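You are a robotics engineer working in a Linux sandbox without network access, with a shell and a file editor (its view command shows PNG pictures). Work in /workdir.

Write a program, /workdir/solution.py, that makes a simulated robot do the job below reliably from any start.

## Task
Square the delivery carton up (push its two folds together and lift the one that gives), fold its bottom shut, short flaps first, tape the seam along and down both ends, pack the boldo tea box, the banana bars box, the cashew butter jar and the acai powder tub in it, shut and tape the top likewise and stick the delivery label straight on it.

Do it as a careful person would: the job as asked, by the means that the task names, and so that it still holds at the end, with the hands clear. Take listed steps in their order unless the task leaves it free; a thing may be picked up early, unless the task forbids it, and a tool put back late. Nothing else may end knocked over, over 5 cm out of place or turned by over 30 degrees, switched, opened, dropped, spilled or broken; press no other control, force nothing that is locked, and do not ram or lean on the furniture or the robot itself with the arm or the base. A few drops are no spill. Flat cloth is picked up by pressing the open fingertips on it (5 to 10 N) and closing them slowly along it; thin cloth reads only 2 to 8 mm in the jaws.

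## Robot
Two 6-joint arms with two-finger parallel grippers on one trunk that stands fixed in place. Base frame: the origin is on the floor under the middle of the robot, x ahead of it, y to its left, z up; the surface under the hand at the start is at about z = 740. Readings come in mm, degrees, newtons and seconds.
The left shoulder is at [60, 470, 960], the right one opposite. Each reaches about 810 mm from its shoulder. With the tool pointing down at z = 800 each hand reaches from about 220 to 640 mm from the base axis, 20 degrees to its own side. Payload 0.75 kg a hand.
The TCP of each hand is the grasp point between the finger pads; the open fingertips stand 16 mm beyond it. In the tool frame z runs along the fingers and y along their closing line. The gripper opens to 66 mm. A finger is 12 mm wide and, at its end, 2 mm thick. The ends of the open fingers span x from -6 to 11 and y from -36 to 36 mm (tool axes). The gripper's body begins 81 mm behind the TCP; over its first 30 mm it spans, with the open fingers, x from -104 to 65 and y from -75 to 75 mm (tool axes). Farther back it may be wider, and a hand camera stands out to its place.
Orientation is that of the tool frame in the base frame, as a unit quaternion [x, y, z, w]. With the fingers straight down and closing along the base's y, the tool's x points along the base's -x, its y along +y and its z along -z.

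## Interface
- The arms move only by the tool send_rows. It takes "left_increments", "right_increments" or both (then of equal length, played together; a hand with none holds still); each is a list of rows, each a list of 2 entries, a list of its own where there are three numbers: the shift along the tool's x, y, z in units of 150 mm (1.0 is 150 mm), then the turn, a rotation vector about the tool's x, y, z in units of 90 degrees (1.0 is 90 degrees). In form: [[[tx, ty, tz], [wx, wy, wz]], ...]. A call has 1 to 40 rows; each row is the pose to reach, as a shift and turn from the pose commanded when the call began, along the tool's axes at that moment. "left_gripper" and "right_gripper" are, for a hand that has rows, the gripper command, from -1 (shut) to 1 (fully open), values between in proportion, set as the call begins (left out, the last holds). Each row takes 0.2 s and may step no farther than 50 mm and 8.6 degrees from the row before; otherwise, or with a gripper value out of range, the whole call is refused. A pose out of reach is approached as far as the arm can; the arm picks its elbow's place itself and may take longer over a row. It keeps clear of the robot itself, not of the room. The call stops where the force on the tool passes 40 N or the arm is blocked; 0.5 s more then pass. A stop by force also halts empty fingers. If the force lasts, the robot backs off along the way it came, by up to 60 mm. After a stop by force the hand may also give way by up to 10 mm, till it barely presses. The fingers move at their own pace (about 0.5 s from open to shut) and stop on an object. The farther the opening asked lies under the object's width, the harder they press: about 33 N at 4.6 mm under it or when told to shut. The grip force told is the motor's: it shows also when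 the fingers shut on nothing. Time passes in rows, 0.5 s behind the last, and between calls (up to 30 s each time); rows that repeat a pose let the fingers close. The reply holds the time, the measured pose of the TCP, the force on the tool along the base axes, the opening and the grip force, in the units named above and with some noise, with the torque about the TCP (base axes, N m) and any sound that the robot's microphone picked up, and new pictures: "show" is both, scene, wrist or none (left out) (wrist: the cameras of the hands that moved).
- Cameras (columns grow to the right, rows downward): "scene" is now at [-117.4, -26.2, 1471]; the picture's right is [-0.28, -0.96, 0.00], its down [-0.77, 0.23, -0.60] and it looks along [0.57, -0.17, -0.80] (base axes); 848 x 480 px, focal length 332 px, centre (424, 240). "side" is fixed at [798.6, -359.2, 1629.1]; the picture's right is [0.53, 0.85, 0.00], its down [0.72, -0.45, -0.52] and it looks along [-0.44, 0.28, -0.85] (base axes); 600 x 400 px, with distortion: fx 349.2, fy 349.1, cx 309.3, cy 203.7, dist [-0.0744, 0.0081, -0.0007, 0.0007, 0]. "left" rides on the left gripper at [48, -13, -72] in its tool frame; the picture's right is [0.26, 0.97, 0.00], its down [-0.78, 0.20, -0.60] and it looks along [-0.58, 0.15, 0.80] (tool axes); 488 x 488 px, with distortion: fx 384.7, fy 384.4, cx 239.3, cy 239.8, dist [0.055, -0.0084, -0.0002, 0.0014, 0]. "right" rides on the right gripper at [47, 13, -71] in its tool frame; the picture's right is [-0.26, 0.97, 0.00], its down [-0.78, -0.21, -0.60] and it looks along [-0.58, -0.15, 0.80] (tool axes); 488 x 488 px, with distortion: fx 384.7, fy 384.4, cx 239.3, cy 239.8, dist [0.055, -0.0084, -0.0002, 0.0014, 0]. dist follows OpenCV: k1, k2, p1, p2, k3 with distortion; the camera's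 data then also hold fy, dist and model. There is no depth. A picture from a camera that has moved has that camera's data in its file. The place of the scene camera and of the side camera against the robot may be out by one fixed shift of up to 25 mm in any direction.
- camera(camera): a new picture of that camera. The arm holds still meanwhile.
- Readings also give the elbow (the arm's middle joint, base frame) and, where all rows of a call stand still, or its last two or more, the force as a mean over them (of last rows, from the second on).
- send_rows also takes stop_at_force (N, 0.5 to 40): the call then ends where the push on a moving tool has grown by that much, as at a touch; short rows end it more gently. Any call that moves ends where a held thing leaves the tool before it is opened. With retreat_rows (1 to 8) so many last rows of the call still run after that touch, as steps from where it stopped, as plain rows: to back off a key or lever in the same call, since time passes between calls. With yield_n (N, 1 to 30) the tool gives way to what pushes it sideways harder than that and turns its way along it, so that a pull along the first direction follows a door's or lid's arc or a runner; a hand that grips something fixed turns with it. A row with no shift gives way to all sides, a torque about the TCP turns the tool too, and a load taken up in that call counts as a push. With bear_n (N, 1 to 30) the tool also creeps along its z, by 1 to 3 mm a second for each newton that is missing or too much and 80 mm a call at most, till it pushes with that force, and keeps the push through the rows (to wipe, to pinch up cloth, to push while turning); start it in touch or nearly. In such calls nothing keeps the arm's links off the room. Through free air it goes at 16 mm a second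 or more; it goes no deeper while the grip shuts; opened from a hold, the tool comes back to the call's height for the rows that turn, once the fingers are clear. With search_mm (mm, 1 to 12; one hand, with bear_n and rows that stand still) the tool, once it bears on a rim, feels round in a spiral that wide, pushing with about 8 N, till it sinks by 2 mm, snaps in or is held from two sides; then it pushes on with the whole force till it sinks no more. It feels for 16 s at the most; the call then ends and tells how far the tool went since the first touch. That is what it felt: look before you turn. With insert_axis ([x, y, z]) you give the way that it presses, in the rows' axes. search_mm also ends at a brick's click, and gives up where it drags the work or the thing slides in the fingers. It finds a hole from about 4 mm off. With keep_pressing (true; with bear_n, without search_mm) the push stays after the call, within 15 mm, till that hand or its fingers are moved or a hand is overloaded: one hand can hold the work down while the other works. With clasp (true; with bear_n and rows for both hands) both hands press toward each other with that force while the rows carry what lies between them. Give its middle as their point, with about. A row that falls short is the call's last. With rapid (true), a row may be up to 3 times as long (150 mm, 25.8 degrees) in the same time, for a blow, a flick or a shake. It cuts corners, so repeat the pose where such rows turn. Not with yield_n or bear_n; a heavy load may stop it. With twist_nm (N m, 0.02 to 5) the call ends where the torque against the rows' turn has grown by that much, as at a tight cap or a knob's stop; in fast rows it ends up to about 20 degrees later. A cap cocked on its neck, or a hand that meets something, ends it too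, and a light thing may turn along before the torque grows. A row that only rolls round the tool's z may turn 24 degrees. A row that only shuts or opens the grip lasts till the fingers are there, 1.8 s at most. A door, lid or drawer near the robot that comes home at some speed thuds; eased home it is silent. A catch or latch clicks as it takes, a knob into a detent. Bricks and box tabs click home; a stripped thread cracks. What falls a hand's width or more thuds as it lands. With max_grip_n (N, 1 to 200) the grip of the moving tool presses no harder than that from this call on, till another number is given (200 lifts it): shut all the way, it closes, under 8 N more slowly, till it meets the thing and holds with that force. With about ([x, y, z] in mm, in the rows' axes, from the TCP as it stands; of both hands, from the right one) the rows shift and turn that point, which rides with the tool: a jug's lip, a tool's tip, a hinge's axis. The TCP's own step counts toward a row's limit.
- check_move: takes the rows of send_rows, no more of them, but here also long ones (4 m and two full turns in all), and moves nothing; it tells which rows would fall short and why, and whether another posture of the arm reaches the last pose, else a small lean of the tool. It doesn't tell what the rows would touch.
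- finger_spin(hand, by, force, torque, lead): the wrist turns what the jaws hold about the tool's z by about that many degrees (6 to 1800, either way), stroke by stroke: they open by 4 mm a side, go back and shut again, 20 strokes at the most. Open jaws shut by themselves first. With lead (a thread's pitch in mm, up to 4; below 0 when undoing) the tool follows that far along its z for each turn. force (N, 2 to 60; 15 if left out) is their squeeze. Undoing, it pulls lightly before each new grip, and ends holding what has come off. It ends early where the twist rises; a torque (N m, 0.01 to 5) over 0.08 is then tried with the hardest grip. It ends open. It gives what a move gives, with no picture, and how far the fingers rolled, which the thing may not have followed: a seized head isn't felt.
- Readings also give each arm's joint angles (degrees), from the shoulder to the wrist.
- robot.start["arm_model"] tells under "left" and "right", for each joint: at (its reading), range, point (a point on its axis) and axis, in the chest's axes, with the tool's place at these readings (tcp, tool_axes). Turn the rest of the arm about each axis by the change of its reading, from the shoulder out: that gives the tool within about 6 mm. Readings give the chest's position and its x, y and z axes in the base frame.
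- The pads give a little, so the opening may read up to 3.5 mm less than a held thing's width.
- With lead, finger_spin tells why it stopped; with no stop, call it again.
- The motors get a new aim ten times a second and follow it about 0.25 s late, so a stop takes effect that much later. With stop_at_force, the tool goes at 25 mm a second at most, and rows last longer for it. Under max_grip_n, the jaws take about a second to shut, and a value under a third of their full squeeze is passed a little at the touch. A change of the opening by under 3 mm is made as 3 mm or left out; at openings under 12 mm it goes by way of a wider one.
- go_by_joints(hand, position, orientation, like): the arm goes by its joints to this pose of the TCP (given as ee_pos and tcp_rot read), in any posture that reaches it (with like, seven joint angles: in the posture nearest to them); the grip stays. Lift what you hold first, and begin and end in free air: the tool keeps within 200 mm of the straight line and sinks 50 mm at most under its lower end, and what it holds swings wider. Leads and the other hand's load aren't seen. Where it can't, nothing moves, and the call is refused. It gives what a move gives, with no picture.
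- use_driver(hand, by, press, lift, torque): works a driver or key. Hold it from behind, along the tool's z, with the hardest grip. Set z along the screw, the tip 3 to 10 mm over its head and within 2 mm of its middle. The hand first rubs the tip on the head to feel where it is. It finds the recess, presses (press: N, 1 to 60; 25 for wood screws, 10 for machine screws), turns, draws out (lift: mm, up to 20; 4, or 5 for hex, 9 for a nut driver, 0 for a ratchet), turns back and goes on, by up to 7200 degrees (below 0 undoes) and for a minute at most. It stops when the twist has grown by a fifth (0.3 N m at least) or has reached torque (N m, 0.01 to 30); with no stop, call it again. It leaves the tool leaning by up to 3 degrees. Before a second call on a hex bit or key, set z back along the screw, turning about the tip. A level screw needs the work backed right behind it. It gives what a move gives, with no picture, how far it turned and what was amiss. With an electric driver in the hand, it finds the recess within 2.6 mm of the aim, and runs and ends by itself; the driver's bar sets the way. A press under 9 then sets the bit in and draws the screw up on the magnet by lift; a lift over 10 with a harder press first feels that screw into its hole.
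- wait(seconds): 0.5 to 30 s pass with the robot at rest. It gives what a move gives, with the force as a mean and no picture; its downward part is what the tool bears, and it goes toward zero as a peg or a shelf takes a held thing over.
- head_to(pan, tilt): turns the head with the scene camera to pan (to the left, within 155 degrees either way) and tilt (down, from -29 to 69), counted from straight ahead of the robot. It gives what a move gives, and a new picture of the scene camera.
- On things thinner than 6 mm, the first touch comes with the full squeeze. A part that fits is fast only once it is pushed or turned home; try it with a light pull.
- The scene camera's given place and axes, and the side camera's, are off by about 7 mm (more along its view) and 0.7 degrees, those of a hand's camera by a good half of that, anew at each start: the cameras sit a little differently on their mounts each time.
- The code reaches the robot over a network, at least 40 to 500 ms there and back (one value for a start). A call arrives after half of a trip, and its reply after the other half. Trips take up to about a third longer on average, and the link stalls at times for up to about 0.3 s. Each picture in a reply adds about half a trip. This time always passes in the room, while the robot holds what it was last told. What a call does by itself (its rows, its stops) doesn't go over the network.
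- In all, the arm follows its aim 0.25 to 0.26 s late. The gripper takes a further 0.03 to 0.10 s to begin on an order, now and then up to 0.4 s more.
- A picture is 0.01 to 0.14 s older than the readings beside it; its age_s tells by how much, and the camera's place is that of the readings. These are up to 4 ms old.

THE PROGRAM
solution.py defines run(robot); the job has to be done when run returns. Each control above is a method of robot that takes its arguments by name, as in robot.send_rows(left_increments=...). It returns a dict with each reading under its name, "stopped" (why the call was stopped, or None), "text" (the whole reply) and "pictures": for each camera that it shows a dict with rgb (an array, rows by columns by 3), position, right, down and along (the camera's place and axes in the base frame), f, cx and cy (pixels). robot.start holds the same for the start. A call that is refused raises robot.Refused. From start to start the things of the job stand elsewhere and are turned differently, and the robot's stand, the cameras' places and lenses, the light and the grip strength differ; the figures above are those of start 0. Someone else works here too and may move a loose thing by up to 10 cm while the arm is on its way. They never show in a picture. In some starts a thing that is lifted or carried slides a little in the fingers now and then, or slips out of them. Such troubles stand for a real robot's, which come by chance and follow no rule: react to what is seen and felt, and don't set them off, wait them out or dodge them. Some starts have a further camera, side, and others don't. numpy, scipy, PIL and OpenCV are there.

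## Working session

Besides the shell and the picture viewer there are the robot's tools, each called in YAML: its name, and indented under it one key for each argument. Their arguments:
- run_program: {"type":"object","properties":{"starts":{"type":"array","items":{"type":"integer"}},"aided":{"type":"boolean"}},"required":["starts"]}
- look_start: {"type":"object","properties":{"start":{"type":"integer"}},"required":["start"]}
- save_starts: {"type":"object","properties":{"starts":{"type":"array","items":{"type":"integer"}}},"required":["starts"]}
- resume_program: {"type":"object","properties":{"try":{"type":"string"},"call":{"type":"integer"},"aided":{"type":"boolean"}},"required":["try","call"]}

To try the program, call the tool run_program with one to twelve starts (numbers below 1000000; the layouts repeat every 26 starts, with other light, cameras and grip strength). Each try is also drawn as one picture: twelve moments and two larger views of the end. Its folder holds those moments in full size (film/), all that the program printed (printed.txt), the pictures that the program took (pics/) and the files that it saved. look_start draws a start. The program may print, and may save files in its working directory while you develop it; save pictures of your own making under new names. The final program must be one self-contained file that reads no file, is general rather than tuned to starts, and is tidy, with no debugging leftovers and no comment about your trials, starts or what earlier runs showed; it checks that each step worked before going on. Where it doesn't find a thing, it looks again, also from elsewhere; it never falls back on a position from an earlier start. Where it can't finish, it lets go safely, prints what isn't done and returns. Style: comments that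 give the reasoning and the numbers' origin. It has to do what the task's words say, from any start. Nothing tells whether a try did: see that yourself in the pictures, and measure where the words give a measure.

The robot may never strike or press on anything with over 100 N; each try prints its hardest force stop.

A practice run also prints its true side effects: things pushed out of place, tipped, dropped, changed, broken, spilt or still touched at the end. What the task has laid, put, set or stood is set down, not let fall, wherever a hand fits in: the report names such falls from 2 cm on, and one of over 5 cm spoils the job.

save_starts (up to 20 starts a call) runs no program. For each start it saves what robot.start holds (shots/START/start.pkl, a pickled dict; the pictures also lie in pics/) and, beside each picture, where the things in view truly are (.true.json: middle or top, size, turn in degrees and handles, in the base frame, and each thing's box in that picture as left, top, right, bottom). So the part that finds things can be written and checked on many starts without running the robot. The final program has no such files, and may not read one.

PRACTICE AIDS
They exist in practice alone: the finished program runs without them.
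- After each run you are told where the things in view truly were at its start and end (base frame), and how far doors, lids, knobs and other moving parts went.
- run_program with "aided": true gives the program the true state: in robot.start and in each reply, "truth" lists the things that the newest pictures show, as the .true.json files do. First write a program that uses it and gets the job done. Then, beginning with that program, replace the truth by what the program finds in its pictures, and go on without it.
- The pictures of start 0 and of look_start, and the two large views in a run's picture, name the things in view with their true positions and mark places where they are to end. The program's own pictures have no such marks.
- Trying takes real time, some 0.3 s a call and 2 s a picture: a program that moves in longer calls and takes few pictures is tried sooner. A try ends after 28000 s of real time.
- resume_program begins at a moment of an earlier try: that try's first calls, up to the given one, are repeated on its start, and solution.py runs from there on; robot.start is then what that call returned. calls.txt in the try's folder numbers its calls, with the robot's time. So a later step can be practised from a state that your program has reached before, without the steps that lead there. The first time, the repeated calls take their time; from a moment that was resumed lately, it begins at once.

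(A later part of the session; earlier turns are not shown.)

```bash
cd /workdir && cat src/45_ways.py
```

```text
# ---------------------------------------------------------- the hands' ways
# Each function gives the ways in which a hand might do one piece of work, the
# best liked first. The fingers grip only with their pads and their very ends;
# their backs slide. So whatever is pushed is pushed against the other hand or
# down on the table.
def pulled(state, goal, x):
    """The flat carton's states as a point on it is pulled to its place at a goal.

    It trails behind that point as if its weight rested on a ring of radius 140.
    """
    def point(state):
        return state[:3] + rot_z(state[3]) @ X * x
    states, step = [state], (point(goal) - point(state)) / 4
    for _ in range(4):
        lever = rot_z(states[-1][3]) @ X * (x - SHORT / 2)
        yaw = states[-1][3] + atan2(np.cross(lever, step)[2], lever @ lever + 140 ** 2)
        states.append(np.r_[point(states[-1]) + step - rot_z(yaw) @ X * x, yaw, FLAT])
    return states


def pull_ways(states, x):
    """Upright fingertips, pressed on the flat carton, hold better than the table does."""
    for yaw in (0, 90, -90, 180):
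        on = [compose((state[:3], rot_z(state[3])), tip_at(vec(x, 0, 10), leaning(Y, 0, yaw))) for state in states]
        yield dict(over=leg(shifted(on[0], 35 * Z)), slide=leg(*on, pace=12, push=-16 * Z),
                   away=leg(shifted(on[-1], 35 * Z), pace=20))


def flat_left_ways():
    """Shut fingertips on the table, against the end of the flat carton's lower layer."""
    for yaw, flip in options((0, 10, -10, 20, 30), (0, 180)):
        def at(x, z):
            return tip_at(vec(x, 0, z), leaning(rot_z(yaw) @ X, 44, flip))
        yield dict(over=leg(at(-125, 40)), touch=leg(at(-125, 12), at(-125, -1), push=-6 * Z),
                   meet=leg(at(-112, 1), pace=4), squeeze=leg(push=28 * X), start=leg(push=28 * X),
                   harder=leg(push=38 * X), hardest=leg(push=48 * X),
                   rise=leg(push=14 * X, pace=18), stand=leg(push=6 * X, pace=18),
                   away=leg(at(-140, 40), at(-200, 130), pace=35))


def flat_right_ways():
    """The lower of the fingertips, open by 50, against the far fold at the height of its crease.

    Pushed on that line the carton's middle bulges, and the tip lifts the fold along its arc. Then
    both tips on the upper wall take it past square, to 134 degrees; it springs back to about 90.
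    """
    for lean, tilt, flip in options((42, 38, 48), (0, 6, 10), (0, 180)):
        def at(corner, lean, out=0, up=0):
            R = leaning(-X, lean)
            fold = vec(LONG / 2 + 1 + SHORT * cos(corner) + out, 0, 2.3 + SHORT * sin(corner) + up)
            return tip_at(fold + 26 * R[:, 1], R @ rot_z(flip))

        def on(corner, up=0):
            R = leaning(-X, tilt * (corner - 90) / 44, flip)
            return tip_at(vec(LONG / 2 - 29 + SHORT * cos(corner), 0, 5 + SHORT * sin(corner) + up + 26 * abs(R[2, 1])), R)
        yield dict(over=leg(at(FLAT, lean, 15, 35)),
                   touch=leg(at(FLAT, lean, 15, 5), at(FLAT, lean, 15, -9), push=-6 * Z),
                   level=leg(at(FLAT, lean, 16), at(FLAT, lean, 6), pace=5), meet=leg(at(FLAT, lean), pace=4, push=-4 * X),
                   squeeze=leg(at(FLAT, lean), at(FLAT, lean), push=-28 * X),
                   start=leg(at(6, lean), at(16, lean), at(24, lean), pace=6, push=-28 * X),
                   harder=leg(push=-38 * X), hardest=leg(push=-48 * X),
                   rise=leg(at(34, lean - 2), at(45, 36), pace=18, push=(-13, 0, -4)),
                   stand=leg(at(60, 30), at(80, 20), pace=18, push=(-5, 0, -3)),
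                   hold=leg(at(85, 0, 0, 2), pace=8, push=-8 * Z),
                   past=leg(*map(on, (90, 100, 115, 128, 134)), pace=15, push=-6 * Z),
                   back=leg(*map(on, (120, 105, 90)), pace=12, push=-4 * Z),
                   ease=leg(on(90, 10), pace=2), away=leg(on(90, 35), pace=20))


def tip_up_path(state, goal):
    """Poses of the lying carton's middle on the way to standing bottom up at a goal (place, yaw)."""
    p, R = compose((state[:3], rot_z(state[3])), lying_middle(state[4]))
    end, yaw = goal[:3] - Z * HIGH / 2, wrap(goal[3] - state[3] + 90, 180) - 90
    # The lift lets the flaps' corners, 150 mm from the middle, swing past the table.
    steps = ((0, 0, p[2] - end[2]), (0, 0, -16), (30, 0, 39), (60, 0.2, 49), (90, 0.5, 39), (90, 1, 29), (89, 1, 0))
    return [(np.r_[(p + (end - p) * tip / 90)[:2], end[2] + up], rot_z(yaw * share) @ R @ rot_x(-tip))
            for tip, share, up in steps]


def tip_up_ways(path, corner):
    """A pinch on the upper bottom flap, 42 mm deep, carries the empty carton."""
    pinch = rot_z(corner) @ X * SHORT / 2 + vec(0, BOARD / 2, HIGH / 2 + 34)
    for yaw, flip in options((20, 10, 30, 0, 40, -10), (0, 180)):
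        def at(out=0, dip=6):
            return tip_at(pinch + out * Z, tool(rot_y(yaw) @ rot_x(-dip) @ -Z, Y) @ rot_z(flip))
        carried = [compose(pose, at()) for pose in path]
        yield dict(over=leg(compose(path[0], at(60, 20))), pinch=leg(compose(path[0], at(15, 20)), carried[0], pace=20),
                   carry=leg(*carried[1:-1], pace=25), down=leg(carried[-1], pace=8),
                   away=leg(shifted(carried[-1], 60 * Z), pace=30))


def steer_ways(path, depth):
    """A pinch on an upright long flap, so deep, slides the standing carton along a path of poses."""
    for side, lean, along, roll in options((-1,), (0, 15, 28, -15), (0, -25), (90, -90)):
        def at(pose, up):
            return compose(pose, tip_at(vec(along, side * (SHORT + BOARD) / 2, FLAP - depth + up), leaning(X, lean, roll)))
        yield dict(over=leg(at(path[0], depth + 20)), pinch=leg(at(path[0], 0), pace=20),
                   slide=leg(*(at(pose, 3) for pose in path[1:]), pace=12), away=leg(at(path[-1], depth + 20), pace=30))


def on_flap(side, place, angle, radius, off=0):
    """A point on a flap's outer face, or so far off it; place: where along its crease."""
    out = rot_z(90 * side) @ X
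    crease = out * SHORT / 2 + place * X if side in (LEFT, RIGHT) else out * LONG / 2 + place * Y - BOARD * Z
    return crease + radius * (Z * cos(angle) - out * sin(angle)) + (BOARD + off) * (out * cos(angle) + Z * sin(angle))


def fold_legs(at, side, last):
    """A pad's edge folds a flap; at(angle, radius) gives the poses.

    It creeps toward the crease, so that its friction presses the carton on the table instead of shoving it.
    """
    inward, stiff = -rot_z(90 * side) @ X, 1.5 if side in (LEFT, RIGHT) else 1
    return dict(near=leg(at(0, 66, 8), pace=15),
                tip=leg(at(0, 66), at(15, 62), at(30, 57), pace=8, push=stiff * (1.5 * inward - 3 * Z)),
                lean=leg(at(48, 53), at(65, 51), push=stiff * (inward - 7 * Z)),
                flat=leg(at(80, 50), at(last, 50), push=stiff * -10 * Z))


PUSH_LINE = 18.0  # both short flaps are pushed on this line left of the seam, so that the carton does not turn


def fold_near_ways():
    """Open by 36, the lower finger folds the near flap; the upper one passes over its edge."""
    for yaw, lean, flip in options((4, 10, 18), (48, 54, 42), (0, 180)):
        R = leaning(rot_z(-yaw) @ X, lean)

        def at(*where):
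            return tip_at(on_flap(NEAR, PUSH_LINE, *where) + 18 * R[:, 1], R @ rot_z(flip))
        yield dict(over=leg(at(0, 66, 25)), **fold_legs(at, NEAR, 96),
                   away=leg(*(shifted(at(96, 50), by) for by in ((-10, 0, 20), (-75, 0, 50))), pace=25))


def fold_far_ways():
    """Open by 44 and astride the far flap, the outer finger draws it in."""
    for tilt, lean in options((14, 20, 8), (5, 10, 16)):
        def at(angle, *where):
            R = rot_x(tilt + 16 * cos(angle)) @ leaning(X, lean)
            return tip_at(on_flap(FAR, PUSH_LINE, angle, *where) - 22 * R[:, 1], R)
        yield dict(over=leg(at(0, 100, 18)), **fold_legs(at, FAR, 104), away=leg(at(75, 52), at(50, 52, 45), pace=20))


def hold_shorts_ways():
    """Wide open, one hand keeps both short flaps down, though they end 68 mm apart.

    It leans: the lower finger presses the far flap down, slips off its edge into the gap and
    holds it with its back, while the upper fingertip comes to stand on the near flap.
    """
    for across, tilt in options((-40, -35, -44), (0, -3, 4)):
        def at(along, up, lean=20):
            R = rot_x(tilt) @ leaning(-X, lean)
            return tip_at(vec(along, across, up) + WIDE / 2 * R[:, 1], R @ rot_z(180))
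        yield dict(over=leg(at(60, 62, 8)), press=leg(at(62, 34, 12), at(52, 12, 17), at(42, -2), push=-4 * Z),
                   hold=leg(at(31, -3), at(10, -27), pace=8, push=-12 * Z),
                   away=leg(at(20, 5), at(35, 70, 10), pace=25))


def break_left_ways():
    """A fresh crease takes 0.4 N m, and a push that hard would shove the carton; a pinch on the flap's end just turns it."""
    for slant, flip in options((68, 62, 74), (0, 180)):
        def at(angle, back=0):
            R = rot_x(angle) @ leaning(X, slant, 90 + flip)
            return tip_at(on_flap(LEFT, -82, angle, 56, -BOARD / 2) - back * R[:, 2], R)
        yield dict(over=leg(at(0, 50)), pinch=leg(at(0), pace=15), turn=leg(*map(at, (15, 30, 45, 60, 74)), push=-8 * Z),
                   back=leg(at(55), at(36)), away=leg(at(36, 50), pace=20))


def fold_left_ways():
    """Wide open, the upper finger folds the left flap; the lower one ends beside the wall and backs it."""
    for slant, along, flip in options((42, 48, 35), (-45, -60), (0, 180)):
        R = rot_x(-25) @ leaning(X, slant, 90)

        def at(*where):
            return tip_at(on_flap(LEFT, along, *where) - np.sign(R[2, 1]) * WIDE / 2 * R[:, 1], R @ rot_z(flip))
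        yield dict(over=leg(at(30, 62, 25)), down=leg(at(30, 62, 3), at(45, 61, 3), at(60, 59, 3), push=(0, -3, -7)),
                   near=leg(at(75, 56, 3), at(90, 54, 3), push=(0, -1, -24)),
                   tip=leg(push=(0, -6, -24)), lean=leg(push=(0, -3, -24)), flat=leg(push=-20 * Z),
                   away=leg(at(70, 54, 5), at(45, 54, 30), pace=20))


def fold_right_ways():
    """Open by 36, the lower finger folds the right flap."""
    for lean, yaw, flip in options((42, 48, 35), (0, -10, 10), (0, 180)):
        R = leaning(rot_z(yaw) @ Y, lean)

        def at(*where):
            return tip_at(on_flap(RIGHT, -25, *where) + 18 * R[:, 1], R @ rot_z(flip))
        yield dict(over=leg(at(0, 66, 28)), **fold_legs(at, RIGHT, 90), away=leg(at(70, 50, 3), at(40, 50, 35), pace=20))


def on_top(along, across, up, yaw, lean):
    return tip_at(vec(along, across, BOARD / 2 + 4 + up), leaning(rot_z(-yaw) @ X, lean, 90))


def hold_shut_ways():
    """Wide open, a fingertip on each long flap: pressed so hard, the table's friction bears the gun's push too."""
    for yaw, lean, along in options((15, 25, 5, 33), (52, 58, 45), (-25, -40)):
        yield dict(over=leg(on_top(along, 0, 75, yaw, lean)), near=leg(on_top(along, 0, 58, yaw, lean)),
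                   press=leg(on_top(along, 0, 0, yaw, lean), push=-32 * Z),
                   away=leg(on_top(along, 0, 45, yaw, lean), pace=25))


def hold_down_ways():
    """Wide open, near the top's middle and out of the gun's way; an edge would buckle."""
    for across, along, yaw, lean in options((15, 28), (-25, -10, 0), (50, 60, 70, 40), (45, 52, 58)):
        yield dict(over=leg(on_top(along, across, 30, yaw, lean)),
                   press=leg(on_top(along, across, 0, yaw, lean), push=-24 * Z),
                   away=leg(on_top(along, across, 30, yaw, lean), pace=20))


GUN_GRASP = np.zeros(3), np.diag([1.0, -1, -1])  # this way round the wrist's roll is in mid-range while taping
ASKEW = 0, 5, -5, 10, -10                        # where the roll's range ends; the handle turns straight in the jaws


def gun_pick_ways():
    for yaw in ASKEW:
        grasp = compose((np.zeros(3), rot_z(yaw)), GUN_GRASP)
        yield dict(over=leg(shifted(grasp, 75 * Z)), down=leg(grasp, pace=20),
                   up=leg(*(shifted(grasp, up * Z) for up in (8, 20, 60)), pace=14))


def tape_legs(grip):
    """Up the far wall, along the seam toward the robot and down the near wall; grip is the gun's pose in the hand.

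    The tape sticks from about 5 N on. The blade meets a wall once the handle stands 34 degrees off it.
    """
    def at(along, up, handle, push_along=0.0, push_up=0.0):
        axes = np.column_stack([rot_y(handle) @ X, rot_y(handle) @ Z, -Y])
        push = vec(push_along, 0, push_up)
        # The arm gives 1.3 mm a newton along the seam and 0.8 upward, its wrist 9 degrees a N m.
        twist = (np.cross(axes @ ROLLER, push) + np.cross(axes @ GUN_MIDDLE, 9.81 * GUN_KG * Z))[1] / 1000
        place = vec(along, 0, BOARD / 2 + up) - axes @ ROLLER + push * (1.3, 0, 0.8)
        return compose((place, rot_y(9 * twist) @ axes), inverse(grip))

    def cut(handle, down):
        blade = (rot_y(handle) @ rot_x(90) @ (BLADE - ROLLER))[0]
        return leg(at(-END - max(ROLLER_R, blade), -52 - down, handle, 4), pace=6)
    r, wall = ROLLER_R, END + ROLLER_R
    return dict(
        over=leg(at(wall + 15, 30, 93)), behind=leg(at(wall + 15, -55, 93), pace=25),
        stick=leg(at(wall, -58, 93), at(wall, -58, 91, -7), pace=8),
        climb=leg(at(wall, -8, 91, -7), pace=6),
        mount=leg(at(END + 10, 5, 91, -5.6), at(END + 2, 12, 92, -3), at(98, 14, 93, -2, -1), pace=5),
        begin=leg(at(85, r, 95, -1, -8), at(50, r, 97, 0, -14)), run=leg(at(-70, r, 99, 0, -14), pace=12),
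        dip=leg(*(at(-70 - 30 * t, r, 95 - 66 * t, -1, -7) for t in np.linspace(0, 1, 7)), pace=25),
        dismount=leg(at(-END, r, 28, -1, -4), at(-END - 12, 11, 27, -1), at(-END - 18, 0, 25),
                     at(-END - 16, -8, 25, 0, -1), pace=6),
        lean=leg(at(-wall, -9, 25, 7, -1), pace=6),
        descend=leg(at(-wall, -25, 25, 7, -1), at(-wall, -42, 29, 7, -1), pace=6),
        cut0=cut(36, -4), cut1=cut(46, 0), cut2=cut(58, 0), cut3=cut(66, 0), cut4=cut(66, 12),
        away=leg(at(-END - 50, -55, 62), at(-END - 50, 60, 62), pace=20))


def turn_over_path(carton, goal, sense):
    """Poses of the middle while the carton turns half round the base's y, to end at a goal (place, yaw)."""
    start, end = carton.state[:3] - Z * HIGH / 2, goal[:3] - Z * HIGH / 2
    top = end[2] + 160  # the flaps' corners lie 190 mm from the middle
    steps = [(0, start[2]), (0, start[2] + 25), *((t, top) for t in np.linspace(0.1, 1, 7)), (1, end[2] + 25), (1, end[2])]
    return [(t, (np.r_[(start + (end - start) * t)[:2], z],
                 rot_y(180 * t * sense) @ rot_z(carton.state[3] * (1 - t) - goal[3] * t))) for t, z in steps]


def clasp_ways(path, hand):
    """Each hand, wide open, takes an upright edge between its fingertips; the two edges lie diagonally opposite."""
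    for first, last, flip in options((0, -12, 12, -24, 24), (0, -12, 12, -24, 24), (0, 180)):
        def at(t, pose, off=0):
            line = rot_z(45 + first + (last - first) * t) @ X
            R = turn(line * (15 - 35 * t)) @ tool(np.cross(line, Z), line) @ rot_z(flip)
            notch = tip_at(vec(-END, SIDE, -12) + line * (1, -1, 0) * WIDE / 2 - off * R[:, 2], R)
            return compose((pose[0], pose[1] @ rot_z(0 if hand == "left" else 180)), notch)
        yield dict(over=leg(at(*path[0], 45)), meet=leg(at(*path[0])), turn=leg(*(at(*step) for step in path)),
                   away=leg(at(*path[-1]), at(*path[-1], 45)))


def bearing(hand, p):
    """The yaw of the way from a hand's shoulder to a place; leaning that way, the hand reaches farthest."""
    return atan2(*(p[:2] - SHOULDER[hand][:2])[::-1])


def pick_ways(good, hand, lean, depth, ahead=0, rolls=(-90, 90)):
    """The fingers close level across a good's width, their tips so deep under its top."""
    yaw = wrap(bearing(hand, good.state) - good.state[3])
    yaws = yaw + vec(0, 20, -20, 40, -40, 60, -60, 85, -85) if good.round else (0, 180) if abs(yaw) < 90 else (180, 0)
    for roll, yaw in itertools.product(rolls, yaws):
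        toward = rot_z(yaw) @ X
        grasp = tip_at(toward * ahead + Z * (good.size[2] - depth), leaning(toward, lean, roll))
        yield dict(over=leg(shifted(grasp, (depth + 35) * Z)), down=leg(grasp, pace=20),
                   up=leg(shifted(grasp, 45 * Z), pace=20))


def put_legs(pose, lift):
    return dict(over=leg(shifted(pose, 35 * Z)), down=leg(shifted(pose, 12 * Z), pose, pace=8),
                up=leg(shifted(pose, lift * Z), pace=25))


# How a good is gripped and where it goes, along and across the seam. The boxes
# stand across the two ends and the pots between them. The hand's rail is nearly
# as long as the carton, so it stays over the middle: a box goes in tilted, lands
# on its inner edge and rocks flat. Pitch and lean keep the camera off the long flaps.
Berth = namedtuple("Berth", "depth ahead lean pitch tilt along across")


def berth_pose(good, berth):
    """The good's pose in the carton's frame as it is let go, just on the short flaps that are its floor."""
    floor = vec(berth.along, berth.across, BOARD - HIGH)
    if good.round:
        return floor - 2 * Z, rot_z(90 * np.sign(berth.across))
    outward = np.sign(berth.along)
    tilted = rot_x(berth.pitch) @ rot_y(-berth.tilt * outward)
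    corner = vec(outward * good.size[1], good.size[0], 0) / 2
    return floor - corner * Y + tilted @ corner, tilted @ rot_z(90)


LABEL_PINCH = 14.0           # how far the fingers take the label's end
LABEL_PLACE = vec(0, 35, 0)  # as the leaflet has it: in the middle of one flap, its edge on the seam


def label_pick_ways():
    """Nearly level fingers take the end that overhangs the feeder, and lift the label off."""
    for lean, yaw, flip in options((72, 66), (0, -10, 10, -20), (0, 180)):
        pinch = tip_at(LABEL_AT - X * (LABEL[0] / 2 - LABEL_PINCH), leaning(rot_z(yaw) @ X, lean, flip))
        yield dict(over=leg(shifted(pinch, -35 * X)), down=leg(pinch, pace=12), up=leg(shifted(pinch, 100 * Z)))


def label_lay_legs(R, along):
    """The label hangs 50 mm; its far end touches first, and the fingers (axes R) come down on an arc about that."""
    free = LABEL[0] - LABEL_PINCH

    def at(z, steeper=0, back=0):
        x = LABEL[0] / 2 - np.sqrt(free ** 2 - min(z, 51) ** 2) - back
        return tip_at(LABEL_PLACE + vec(along + x, 0, BOARD + z), rot_y(steeper) @ R)
    return dict(over=leg(at(75)), lay=leg(at(52), at(40), at(28, 2), at(15, 5), at(3, 8), pace=6),
                peel=leg(at(4, 8, 12), at(10, 8, 35), pace=4), away=leg(at(50, 8, 70), pace=25))


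def label_rub_ways():
    """Leaning fingertips, open by 46, hold the label's far end down and then slide along it."""
    for lean, roll in options((-25, -18, 25), (90, -90)):
        def at(along, up=0):
            return tip_at(LABEL_PLACE + vec(along, 0, BOARD + 2 + up), leaning(X, lean, roll))
        yield dict(over=leg(at(42, 35)), press=leg(at(42), push=-20 * Z), rub=leg(at(-50), push=-14 * Z),
                   away=leg(at(-50, 40), pace=20))
```

```bash
cd /workdir && cat src/50_bench.py src/40_things.py
```

```text
# -------------------------------------------------------- seeing and handling
SURE = 0.3  # a match from which on a thing counts as seen; a wrong place gives up to 0.2


def mark_step(thing):
    """A spacing that gives some hundred marks on a thing's edges."""
    return max(max(part.half) for part in thing.parts) / 10 + 2


class Bench(Room):
    """The robot at the table, with its cameras."""

    def __init__(self, robot):
        super().__init__(robot)
        self.errors = None
        self.whites = {}
        self.table = Thing("table", table_shape, (-20, 20), (6,))

    def shoot(self, camera):
        picture = self.call("camera", camera=camera)["pictures"][camera]
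        return View(camera, picture, *({hand: read(hand) for hand in HANDS} for read in (self.read_joints, self.opening)))

    def develop(self, view):
        view.correct(self.errors)
        view.white = self.whites.get(view.name, view.white)
        for hand in HANDS:
            view.cover(arm_spheres(hand, view.joints[hand] + self.arms[hand].zero, view.openings[hand]))
        return view

    def look(self, *cameras):
        return [self.develop(self.shoot(camera)) for camera in cameras]

    def calibrate(self):
        """Look at the table from many postures, and learn from that where the joints and cameras truly are."""
        # Till the things are found, the arms keep above the goods and short of the table's far half.
        unknown = Thing("unknown", lambda: [block((700, 0, 40), (1800, 3000, 80)), block((790, -150, 150), (400, 1000, 280))])
        unknown.state = vec(0, 0, TABLE, 0)
        self.things = [unknown]
        for hand in HANDS:
            self.arms[hand].q = self.joints(hand)
        for hand in HANDS:
            self.take_charge(hand)
        self.park(*HANDS)
        self.call("head_to", pan=-10, tilt=48)
        views = []
        for hand in HANDS:
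            for q in TOUR[hand]:
                self.travel(Stand(hand, vec(*q)))
                views.append(self.shoot(hand))
            self.park(hand)
        views.insert(0, self.shoot("scene"))
        self.errors, _ = calibrate(views)
        for hand, arm in self.arms.items():
            arm.q, arm.zero = arm.q - arm.zero + self.errors[hand][:6], self.errors[hand][:6]
        self.things = []
        ahead = cells_round((520, -130), (150, 550), 10) @ np.eye(2, 3) + TABLE * Z
        tones = [look_up(view.tones, view.project(ahead))[view.shows(ahead)] for view in map(self.develop, views)]
        for camera in DOUBT:  # the brighter half of what lies ahead is bare table
            seen = np.vstack([some for some, view in zip(tones, views) if view.name == camera])
            self.whites[camera] = np.median(seen[seen[:, 0] >= np.median(seen[:, 0])], 0)
        return list(map(self.develop, views))

    def take_charge(self, hand):
        """Rows count from the pose last commanded; a small joint move makes that a known one."""
        self.swing(hand, self.joints(hand) - vec(0, 2, 1, 0, 0, 0))

    def screens(self, thing):
        """The parts that may hide a thing."""
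        carried = [placed(self.load(hand), self.pose(hand)) for hand in self.held if self.held[hand][0] is not thing]
        return sum(carried, self.obstacles((thing, "table")))

    def refit(self, thing, views, starts=None, rise=0):
        """Correct a thing's state, from the best of some guesses, if it does show there. Rise: its height's doubt."""
        others, step = self.screens(thing), mark_step(thing)
        doubt = np.r_[6, 6, rise, 4 * (np.ptp(thing.yaws) > 1), thing.loose]
        found = []
        for start in starts or [thing.state]:
            state = fit(thing.at, start, doubt, views, others, step)
            edges, colour = match(views, thing.at(state), others, step)[0], paint(views[0], thing.at(state))[0]
            if edges >= SURE and colour >= 0.2:
                found.append((edges + 0.5 * colour, state))
        if found:
            thing.state = max(found, key=lambda one: one[0])[1]
        return bool(found)

    def search(self, thing, view, cells=None, yaws=None):
        """Seek a thing in a view at some places, else all over the table, within a range of yaws."""
        parts = thing.at(thing.state * np.r_[0, 0, 1, 0, np.ones(len(thing.loose))])
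        if cells is None:
            cells = cells_round(self.table.parts[0].middle[:2], (480, 720), 8)
            free = gaps_to(np.c_[cells, np.full(len(cells), self.top + 30)], self.screens(thing)) > 5
            cells = cells[free & (self.inside_table(cells) > -20)]
            core = min((part for part in parts if part.colour not in (None, "white")),
                       key=lambda part: (not part.round, norm(part.middle[:2])))
            spots = cells[np.argsort(-paint(view, [core], (cells - core.middle[:2]) @ np.eye(2, 3)))[:1500]]
            cells = cells[cdist(cells, spots).min(1) <= norm(core.middle[:2]) + 1]
        reach = max(norm(part.middle[:2]) + max(part.half) for part in parts)
        yaws = np.arange(*(yaws or thing.yaws), atan2(14, reach))
        guesses = sweep(thing.at, thing.state, view, self.screens(thing), 2 * mark_step(thing), cells, yaws)
        return bool(guesses) and self.refit(thing, [view], guesses)

    def scan(self, thing, views, index, values):
        """Set one of a thing's measures to that of some values at which it matches best."""
        others, step = self.screens(thing), mark_step(thing)
        thing.state = max((np.r_[thing.state[:index], value, thing.state[index + 1:]] for value in values),
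                          key=lambda state: match(views, thing.at(state), others, step)[0])

    def find_table(self, view):
        table = self.table
        for guess in sweep(table.at, vec(0, 0, TABLE, 0, 700), view, self.screens(table), 100,
                           cells_round((1000, -180), (160, 250), 10), np.arange(*table.yaws, 1.0)):
            table.state = guess
            self.scan(table, [view], 4, range(600, 860, 3))
            if self.refit(table, [view]):
                return
        raise Trouble("the table's edges do not show")

    def inside_table(self, points):
        """How far inside the table's edges points lie."""
        top, = self.table.parts
        return (top.half[:2] - np.abs((points[..., :2] - top.middle[:2]) @ top.axes[:2, :2])).min(-1)

    def follow(self, thing, within=24):
        """See where a thing has got to that a hand has worked on."""
        view, = self.look("scene")
        yaws = thing.state[3] + np.clip(thing.yaws - np.mean(thing.yaws), -within / 2, within / 2)
        if not self.search(thing, view, cells_round(thing.state[:2], within, 4), tuple(yaws)):
            raise Trouble(f"the {thing.name} is not where it should be")
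        return view

    def watch(self, hand, eyes, target):
        """A picture of a place by a hand's camera, from one of some points."""
        picture = self.robot.start["pictures"][hand]
        p, R = vec(*self.robot.start[hand + "_ee_pos"]), Rotation.from_quat(self.robot.start[hand + "_tcp_rot"]).as_matrix()
        mount = inverse(compose(inverse((p, R)), (vec(*picture["position"]), tool(picture["along"], R[:, 1]))))
        poses = [compose((eye, tool(target - eye, Y + 0.01 * X) @ rot_z(roll)), mount)
                 for eye in eyes for roll in range(0, 360, 30)]
        self.travel(self.choose(hand, (dict(over=leg(pose)) for pose in poses), least=ROOMY, enough=ROOMY))
        return self.look(hand)[0]

    def find(self, *things):
        """Seek things with the arms out of the way; where the head's camera fails, the hands' look from above."""
        self.park(*(hand for hand in HANDS if not self.arms[hand].push.any()))
        view, = self.look("scene")
        lost = [thing for thing in things if not self.refit(thing, [view])]
        self.things = [thing for thing in self.things if thing not in lost]
        for hand, y in ((None, 0), ("left", 250), ("left", 0), ("right", -250), ("right", -550)):
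            if hand and lost and not self.arms[hand].push.any():
                eyes = [vec(x, (y + SHOULDER[hand][1]) / 2, 1200) for x in (380, 300)]
                view = self.watch(hand, eyes, vec(480, y, self.top))
                self.park(hand)
            for thing in list(lost):
                if self.search(thing, view):
                    lost.remove(thing)
                    self.things.append(thing)
        self.things += lost
        if lost:
            raise Trouble("not to be found: " + ", ".join(thing.name for thing in lost))

    def reach(self, *ways):
        """Travel to where ways begin and look once more, for someone may have moved their thing meanwhile."""
        thing, hands = ways[0].thing, [way.hand for way in ways]
        self.travel(*ways)
        if not self.refit(thing, self.look("scene", *hands)):
            raise Trouble(f"the {thing.name} has been moved")
        self.do("over", *ways)
        self.settle(*hands)

    def take(self, way, width, force, kg):
        """Grip a way's thing and lift it."""
        hand, thing = way.hand, way.thing
        self.reach(way)
        self.do("down", way)
        self.grip(rows=6, force=force, **{hand: 0})
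        if abs(self.opening(hand) - width) > 7:
            raise Trouble(f"the fingers missed the {thing.name}")
        self.things.remove(thing)
        self.held[hand] = thing, inverse(way.legs["down"].poses[-1])
        self.arms[hand].load = kg
        self.do("up", way)

    def let_go(self, hand, opening):
        thing, grip = self.held.pop(hand)
        p, R = compose(self.pose(hand), grip)
        thing.state = vec(*p[:2], thing.state[2], atan2(R[1, 0], R[0, 0]))
        self.things.append(thing)
        self.arms[hand].load = 0.0
        self.grip(**{hand: opening})

    def set_down(self, way):
        self.travel(Stand(way.hand, way.start))
        self.settle(way.hand)
        self.do("down", way)
        self.let_go(way.hand, way.opening)
        self.do("up", way)

    def put_back(self, hand, opening):
        thing, grip = self.held[hand]
        poses = [compose((thing.state[:3] + Z, rot_z(thing.state[3] + yaw)), inverse(grip)) for yaw in ASKEW]
        self.set_down(self.choose(hand, (put_legs(pose, 75) for pose in poses), None, opening, ("table",), least=0))

    def withdraw(self):
        """After a trouble: let go of the carton, draw the hands back, and note what has dropped out of them."""
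        for hand in HANDS:
            arm = self.arms[hand]
            if hand in self.held and self.opening(hand) < 9:
                self.let_go(hand, 30)
            elif hand not in self.held and self.opening(hand) < 9:
                self.grip(**{hand: 20})
            (p, R), gap = arm.aim, self.gauge(hand)
            if gap(arm.q) < ROOMY:
                back = 0 if hand in self.held else -R[:, 2]
                for way in ([40 * back + 10 * Z, 80 * back + 30 * Z], [30 * back + 10 * Z, 80 * Z], [80 * Z], [30 * Z]):
                    if possible(self.move, {hand: [(p + by, R) for by in way]}, 20):
                        break

    def check_grip(self, hand, doubt):
        """Measure how a thing sits in the fingers; doubt: of its shift and turn, along its own axes."""
        thing, grip = self.held[hand]
        pose, parts = compose(self.pose(hand), grip), thing.shape()
        views, others, step = self.look("scene", hand), self.screens(thing), mark_step(thing)

        def shape(x):
            return placed(parts, compose(pose, (x[:3], turn(x[3:]))))
        # It slips mostly by turning about the line between the pads.
        fits = [fit(shape, doubt * vec(0, 0, 0, 0, k, 0), doubt, views, others, step) for k in (0, 1, 2, -1)]
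        matches = [match(views, shape(x), others, step)[0] for x in fits]
        if max(matches) < SURE:
            raise Trouble(f"the {thing.name} has slipped in the fingers")
        x = fits[np.argmax(matches)]
        self.held[hand] = thing, compose(grip, (x[:3], turn(x[3:])))
        return self.held[hand][1]


# ---------------------------------------------------------------- the things
# All measures are taken from pictures. The carton's creases lie on the inner
# faces, and the short flaps hinge one board lower so that the long ones close over them.
LONG, SHORT, HIGH, BOARD, FLAP, SLOT = 220.0, 150.0, 101.0, 3.5, 76.0, 3.0
END, SIDE = LONG / 2 + BOARD, SHORT / 2 + BOARD  # from the middle to the walls' outer faces
FAR, LEFT, NEAR, RIGHT = SIDES = range(4)        # with the seam leading away from the robot
FLAT = 2.0                                       # the walls' angle as it is delivered


def carton_parts(flaps, other, corner):
    """Four walls, one end's four flaps (tagged by side) and the other end's, each folded in by its angle.

    Axes: along the seam, across it, and out of the first end, from the carton's middle.
    """
    walls, ends = [], ([], [])
    slant = rot_z(corner) @ X * SHORT / 2
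    for side, at, yaw in zip(SIDES, (X * LONG / 2, slant, -X * LONG / 2, -slant), (corner - 90, 90, corner + 90, -90)):
        wide, high = (LONG, HIGH) if side in (LEFT, RIGHT) else (SHORT, HIGH - 2 * BOARD)
        wall = rot_z(yaw)
        walls.append(block(at + wall @ X * BOARD / 2, (high, wide, BOARD), "card", wall @ rot_y(90)))
        for parts, end, angle, tag in zip(ends, (wall, wall @ rot_x(180)), (flaps[side], other), (side, None)):
            flap = end @ rot_y(-angle)
            parts.append(block(at + end @ Z * high / 2 + flap @ vec(BOARD, 0, FLAP) / 2,
                               (FLAP, wide - 2 * SLOT, BOARD), "card", flap @ rot_y(90), tag))
    return walls + ends[0] + ends[1]


def lying_middle(corner):
    return Z * BOARD + vec(cos(corner), 0, sin(corner)) * SHORT / 2, rot_x(90)


def lying_carton(corner):
    """From the middle of the wall that it lies on; x to that wall's right end, y away from the bottom flaps."""
    return placed(carton_parts((0, 0, 0, 0), 0, corner), lying_middle(corner))


def standing_carton(far, left, near, right, below):
    """From the middle between the upper long flaps' creases; x along the seam."""
    return placed(carton_parts((far, left, near, right), below, 90), (-Z * HIGH / 2, np.eye(3)))


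# The tape gun's axes: from the handle toward the nose, toward the blade's side,
# and up the roll's axis. The origin is where the hand grips, on the handle next
# to the roll, so that the weight has little lever.
ROLL, ROLLER, BLADE, GUN_MIDDLE = vec(80.5, 27, 1), vec(185.5, -31.5, 1), vec(176, -1, 1), vec(65, 18, 0)
ROLLER_R, GUN_HALF, GUN_KG, TAPE_WIDTH = 13.0, 29.0, 0.35, 48.0


def gun_shape():
    return [drum(ROLL, 53.5, TAPE_WIDTH, "orange"), drum(ROLL + Z * TAPE_WIDTH / 2, 37.5, 1, "green"),
            block((-44, 0, 0), (130, 19, 28), "green"), drum(ROLLER, 12, 52)]


LABEL = vec(114, 76, 0.2)
LABEL_AT = vec(-25, 0, 75)  # its near end overhangs the feeder


def feeder_shape():
    return [block((0, 0, 37), (116, 120, 74), "black"), block(LABEL_AT, LABEL, "white", tag="label")]


def leaflet_shape():
    """A board that leans back by 30 degrees, known by its largest drawing."""
    return placed([block((152, 0, -2), (303, 420, 4), "white"), block((61, -100, 0), (34, 99, 0.2), "print")],
                  (5 * Z, rot_y(-60)))


def table_shape(depth):
    """From the middle of its far edge."""
    return [block((-depth / 2, 0, -14), (depth, 1300, 28))]


class Good(Thing):
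    """A box, or a pot with a lid of that radius, from the middle of its foot."""

    def __init__(self, name, size, colour, lid=None):
        self.size, self.round = vec(*size), lid is not None
        _, wide, high = size
        self.opening = min(WIDE, wide + 16)
        parts = [block((0, 0, high / 2), size, colour)]
        if lid:
            parts = [drum((0, 0, high - 6.5), lid, 13, colour), drum((0, 0, high / 2 - 9), wide / 2 - 1, high - 18)]
        super().__init__(name, lambda: parts, (0, 1) if lid else (-90, 90))
```

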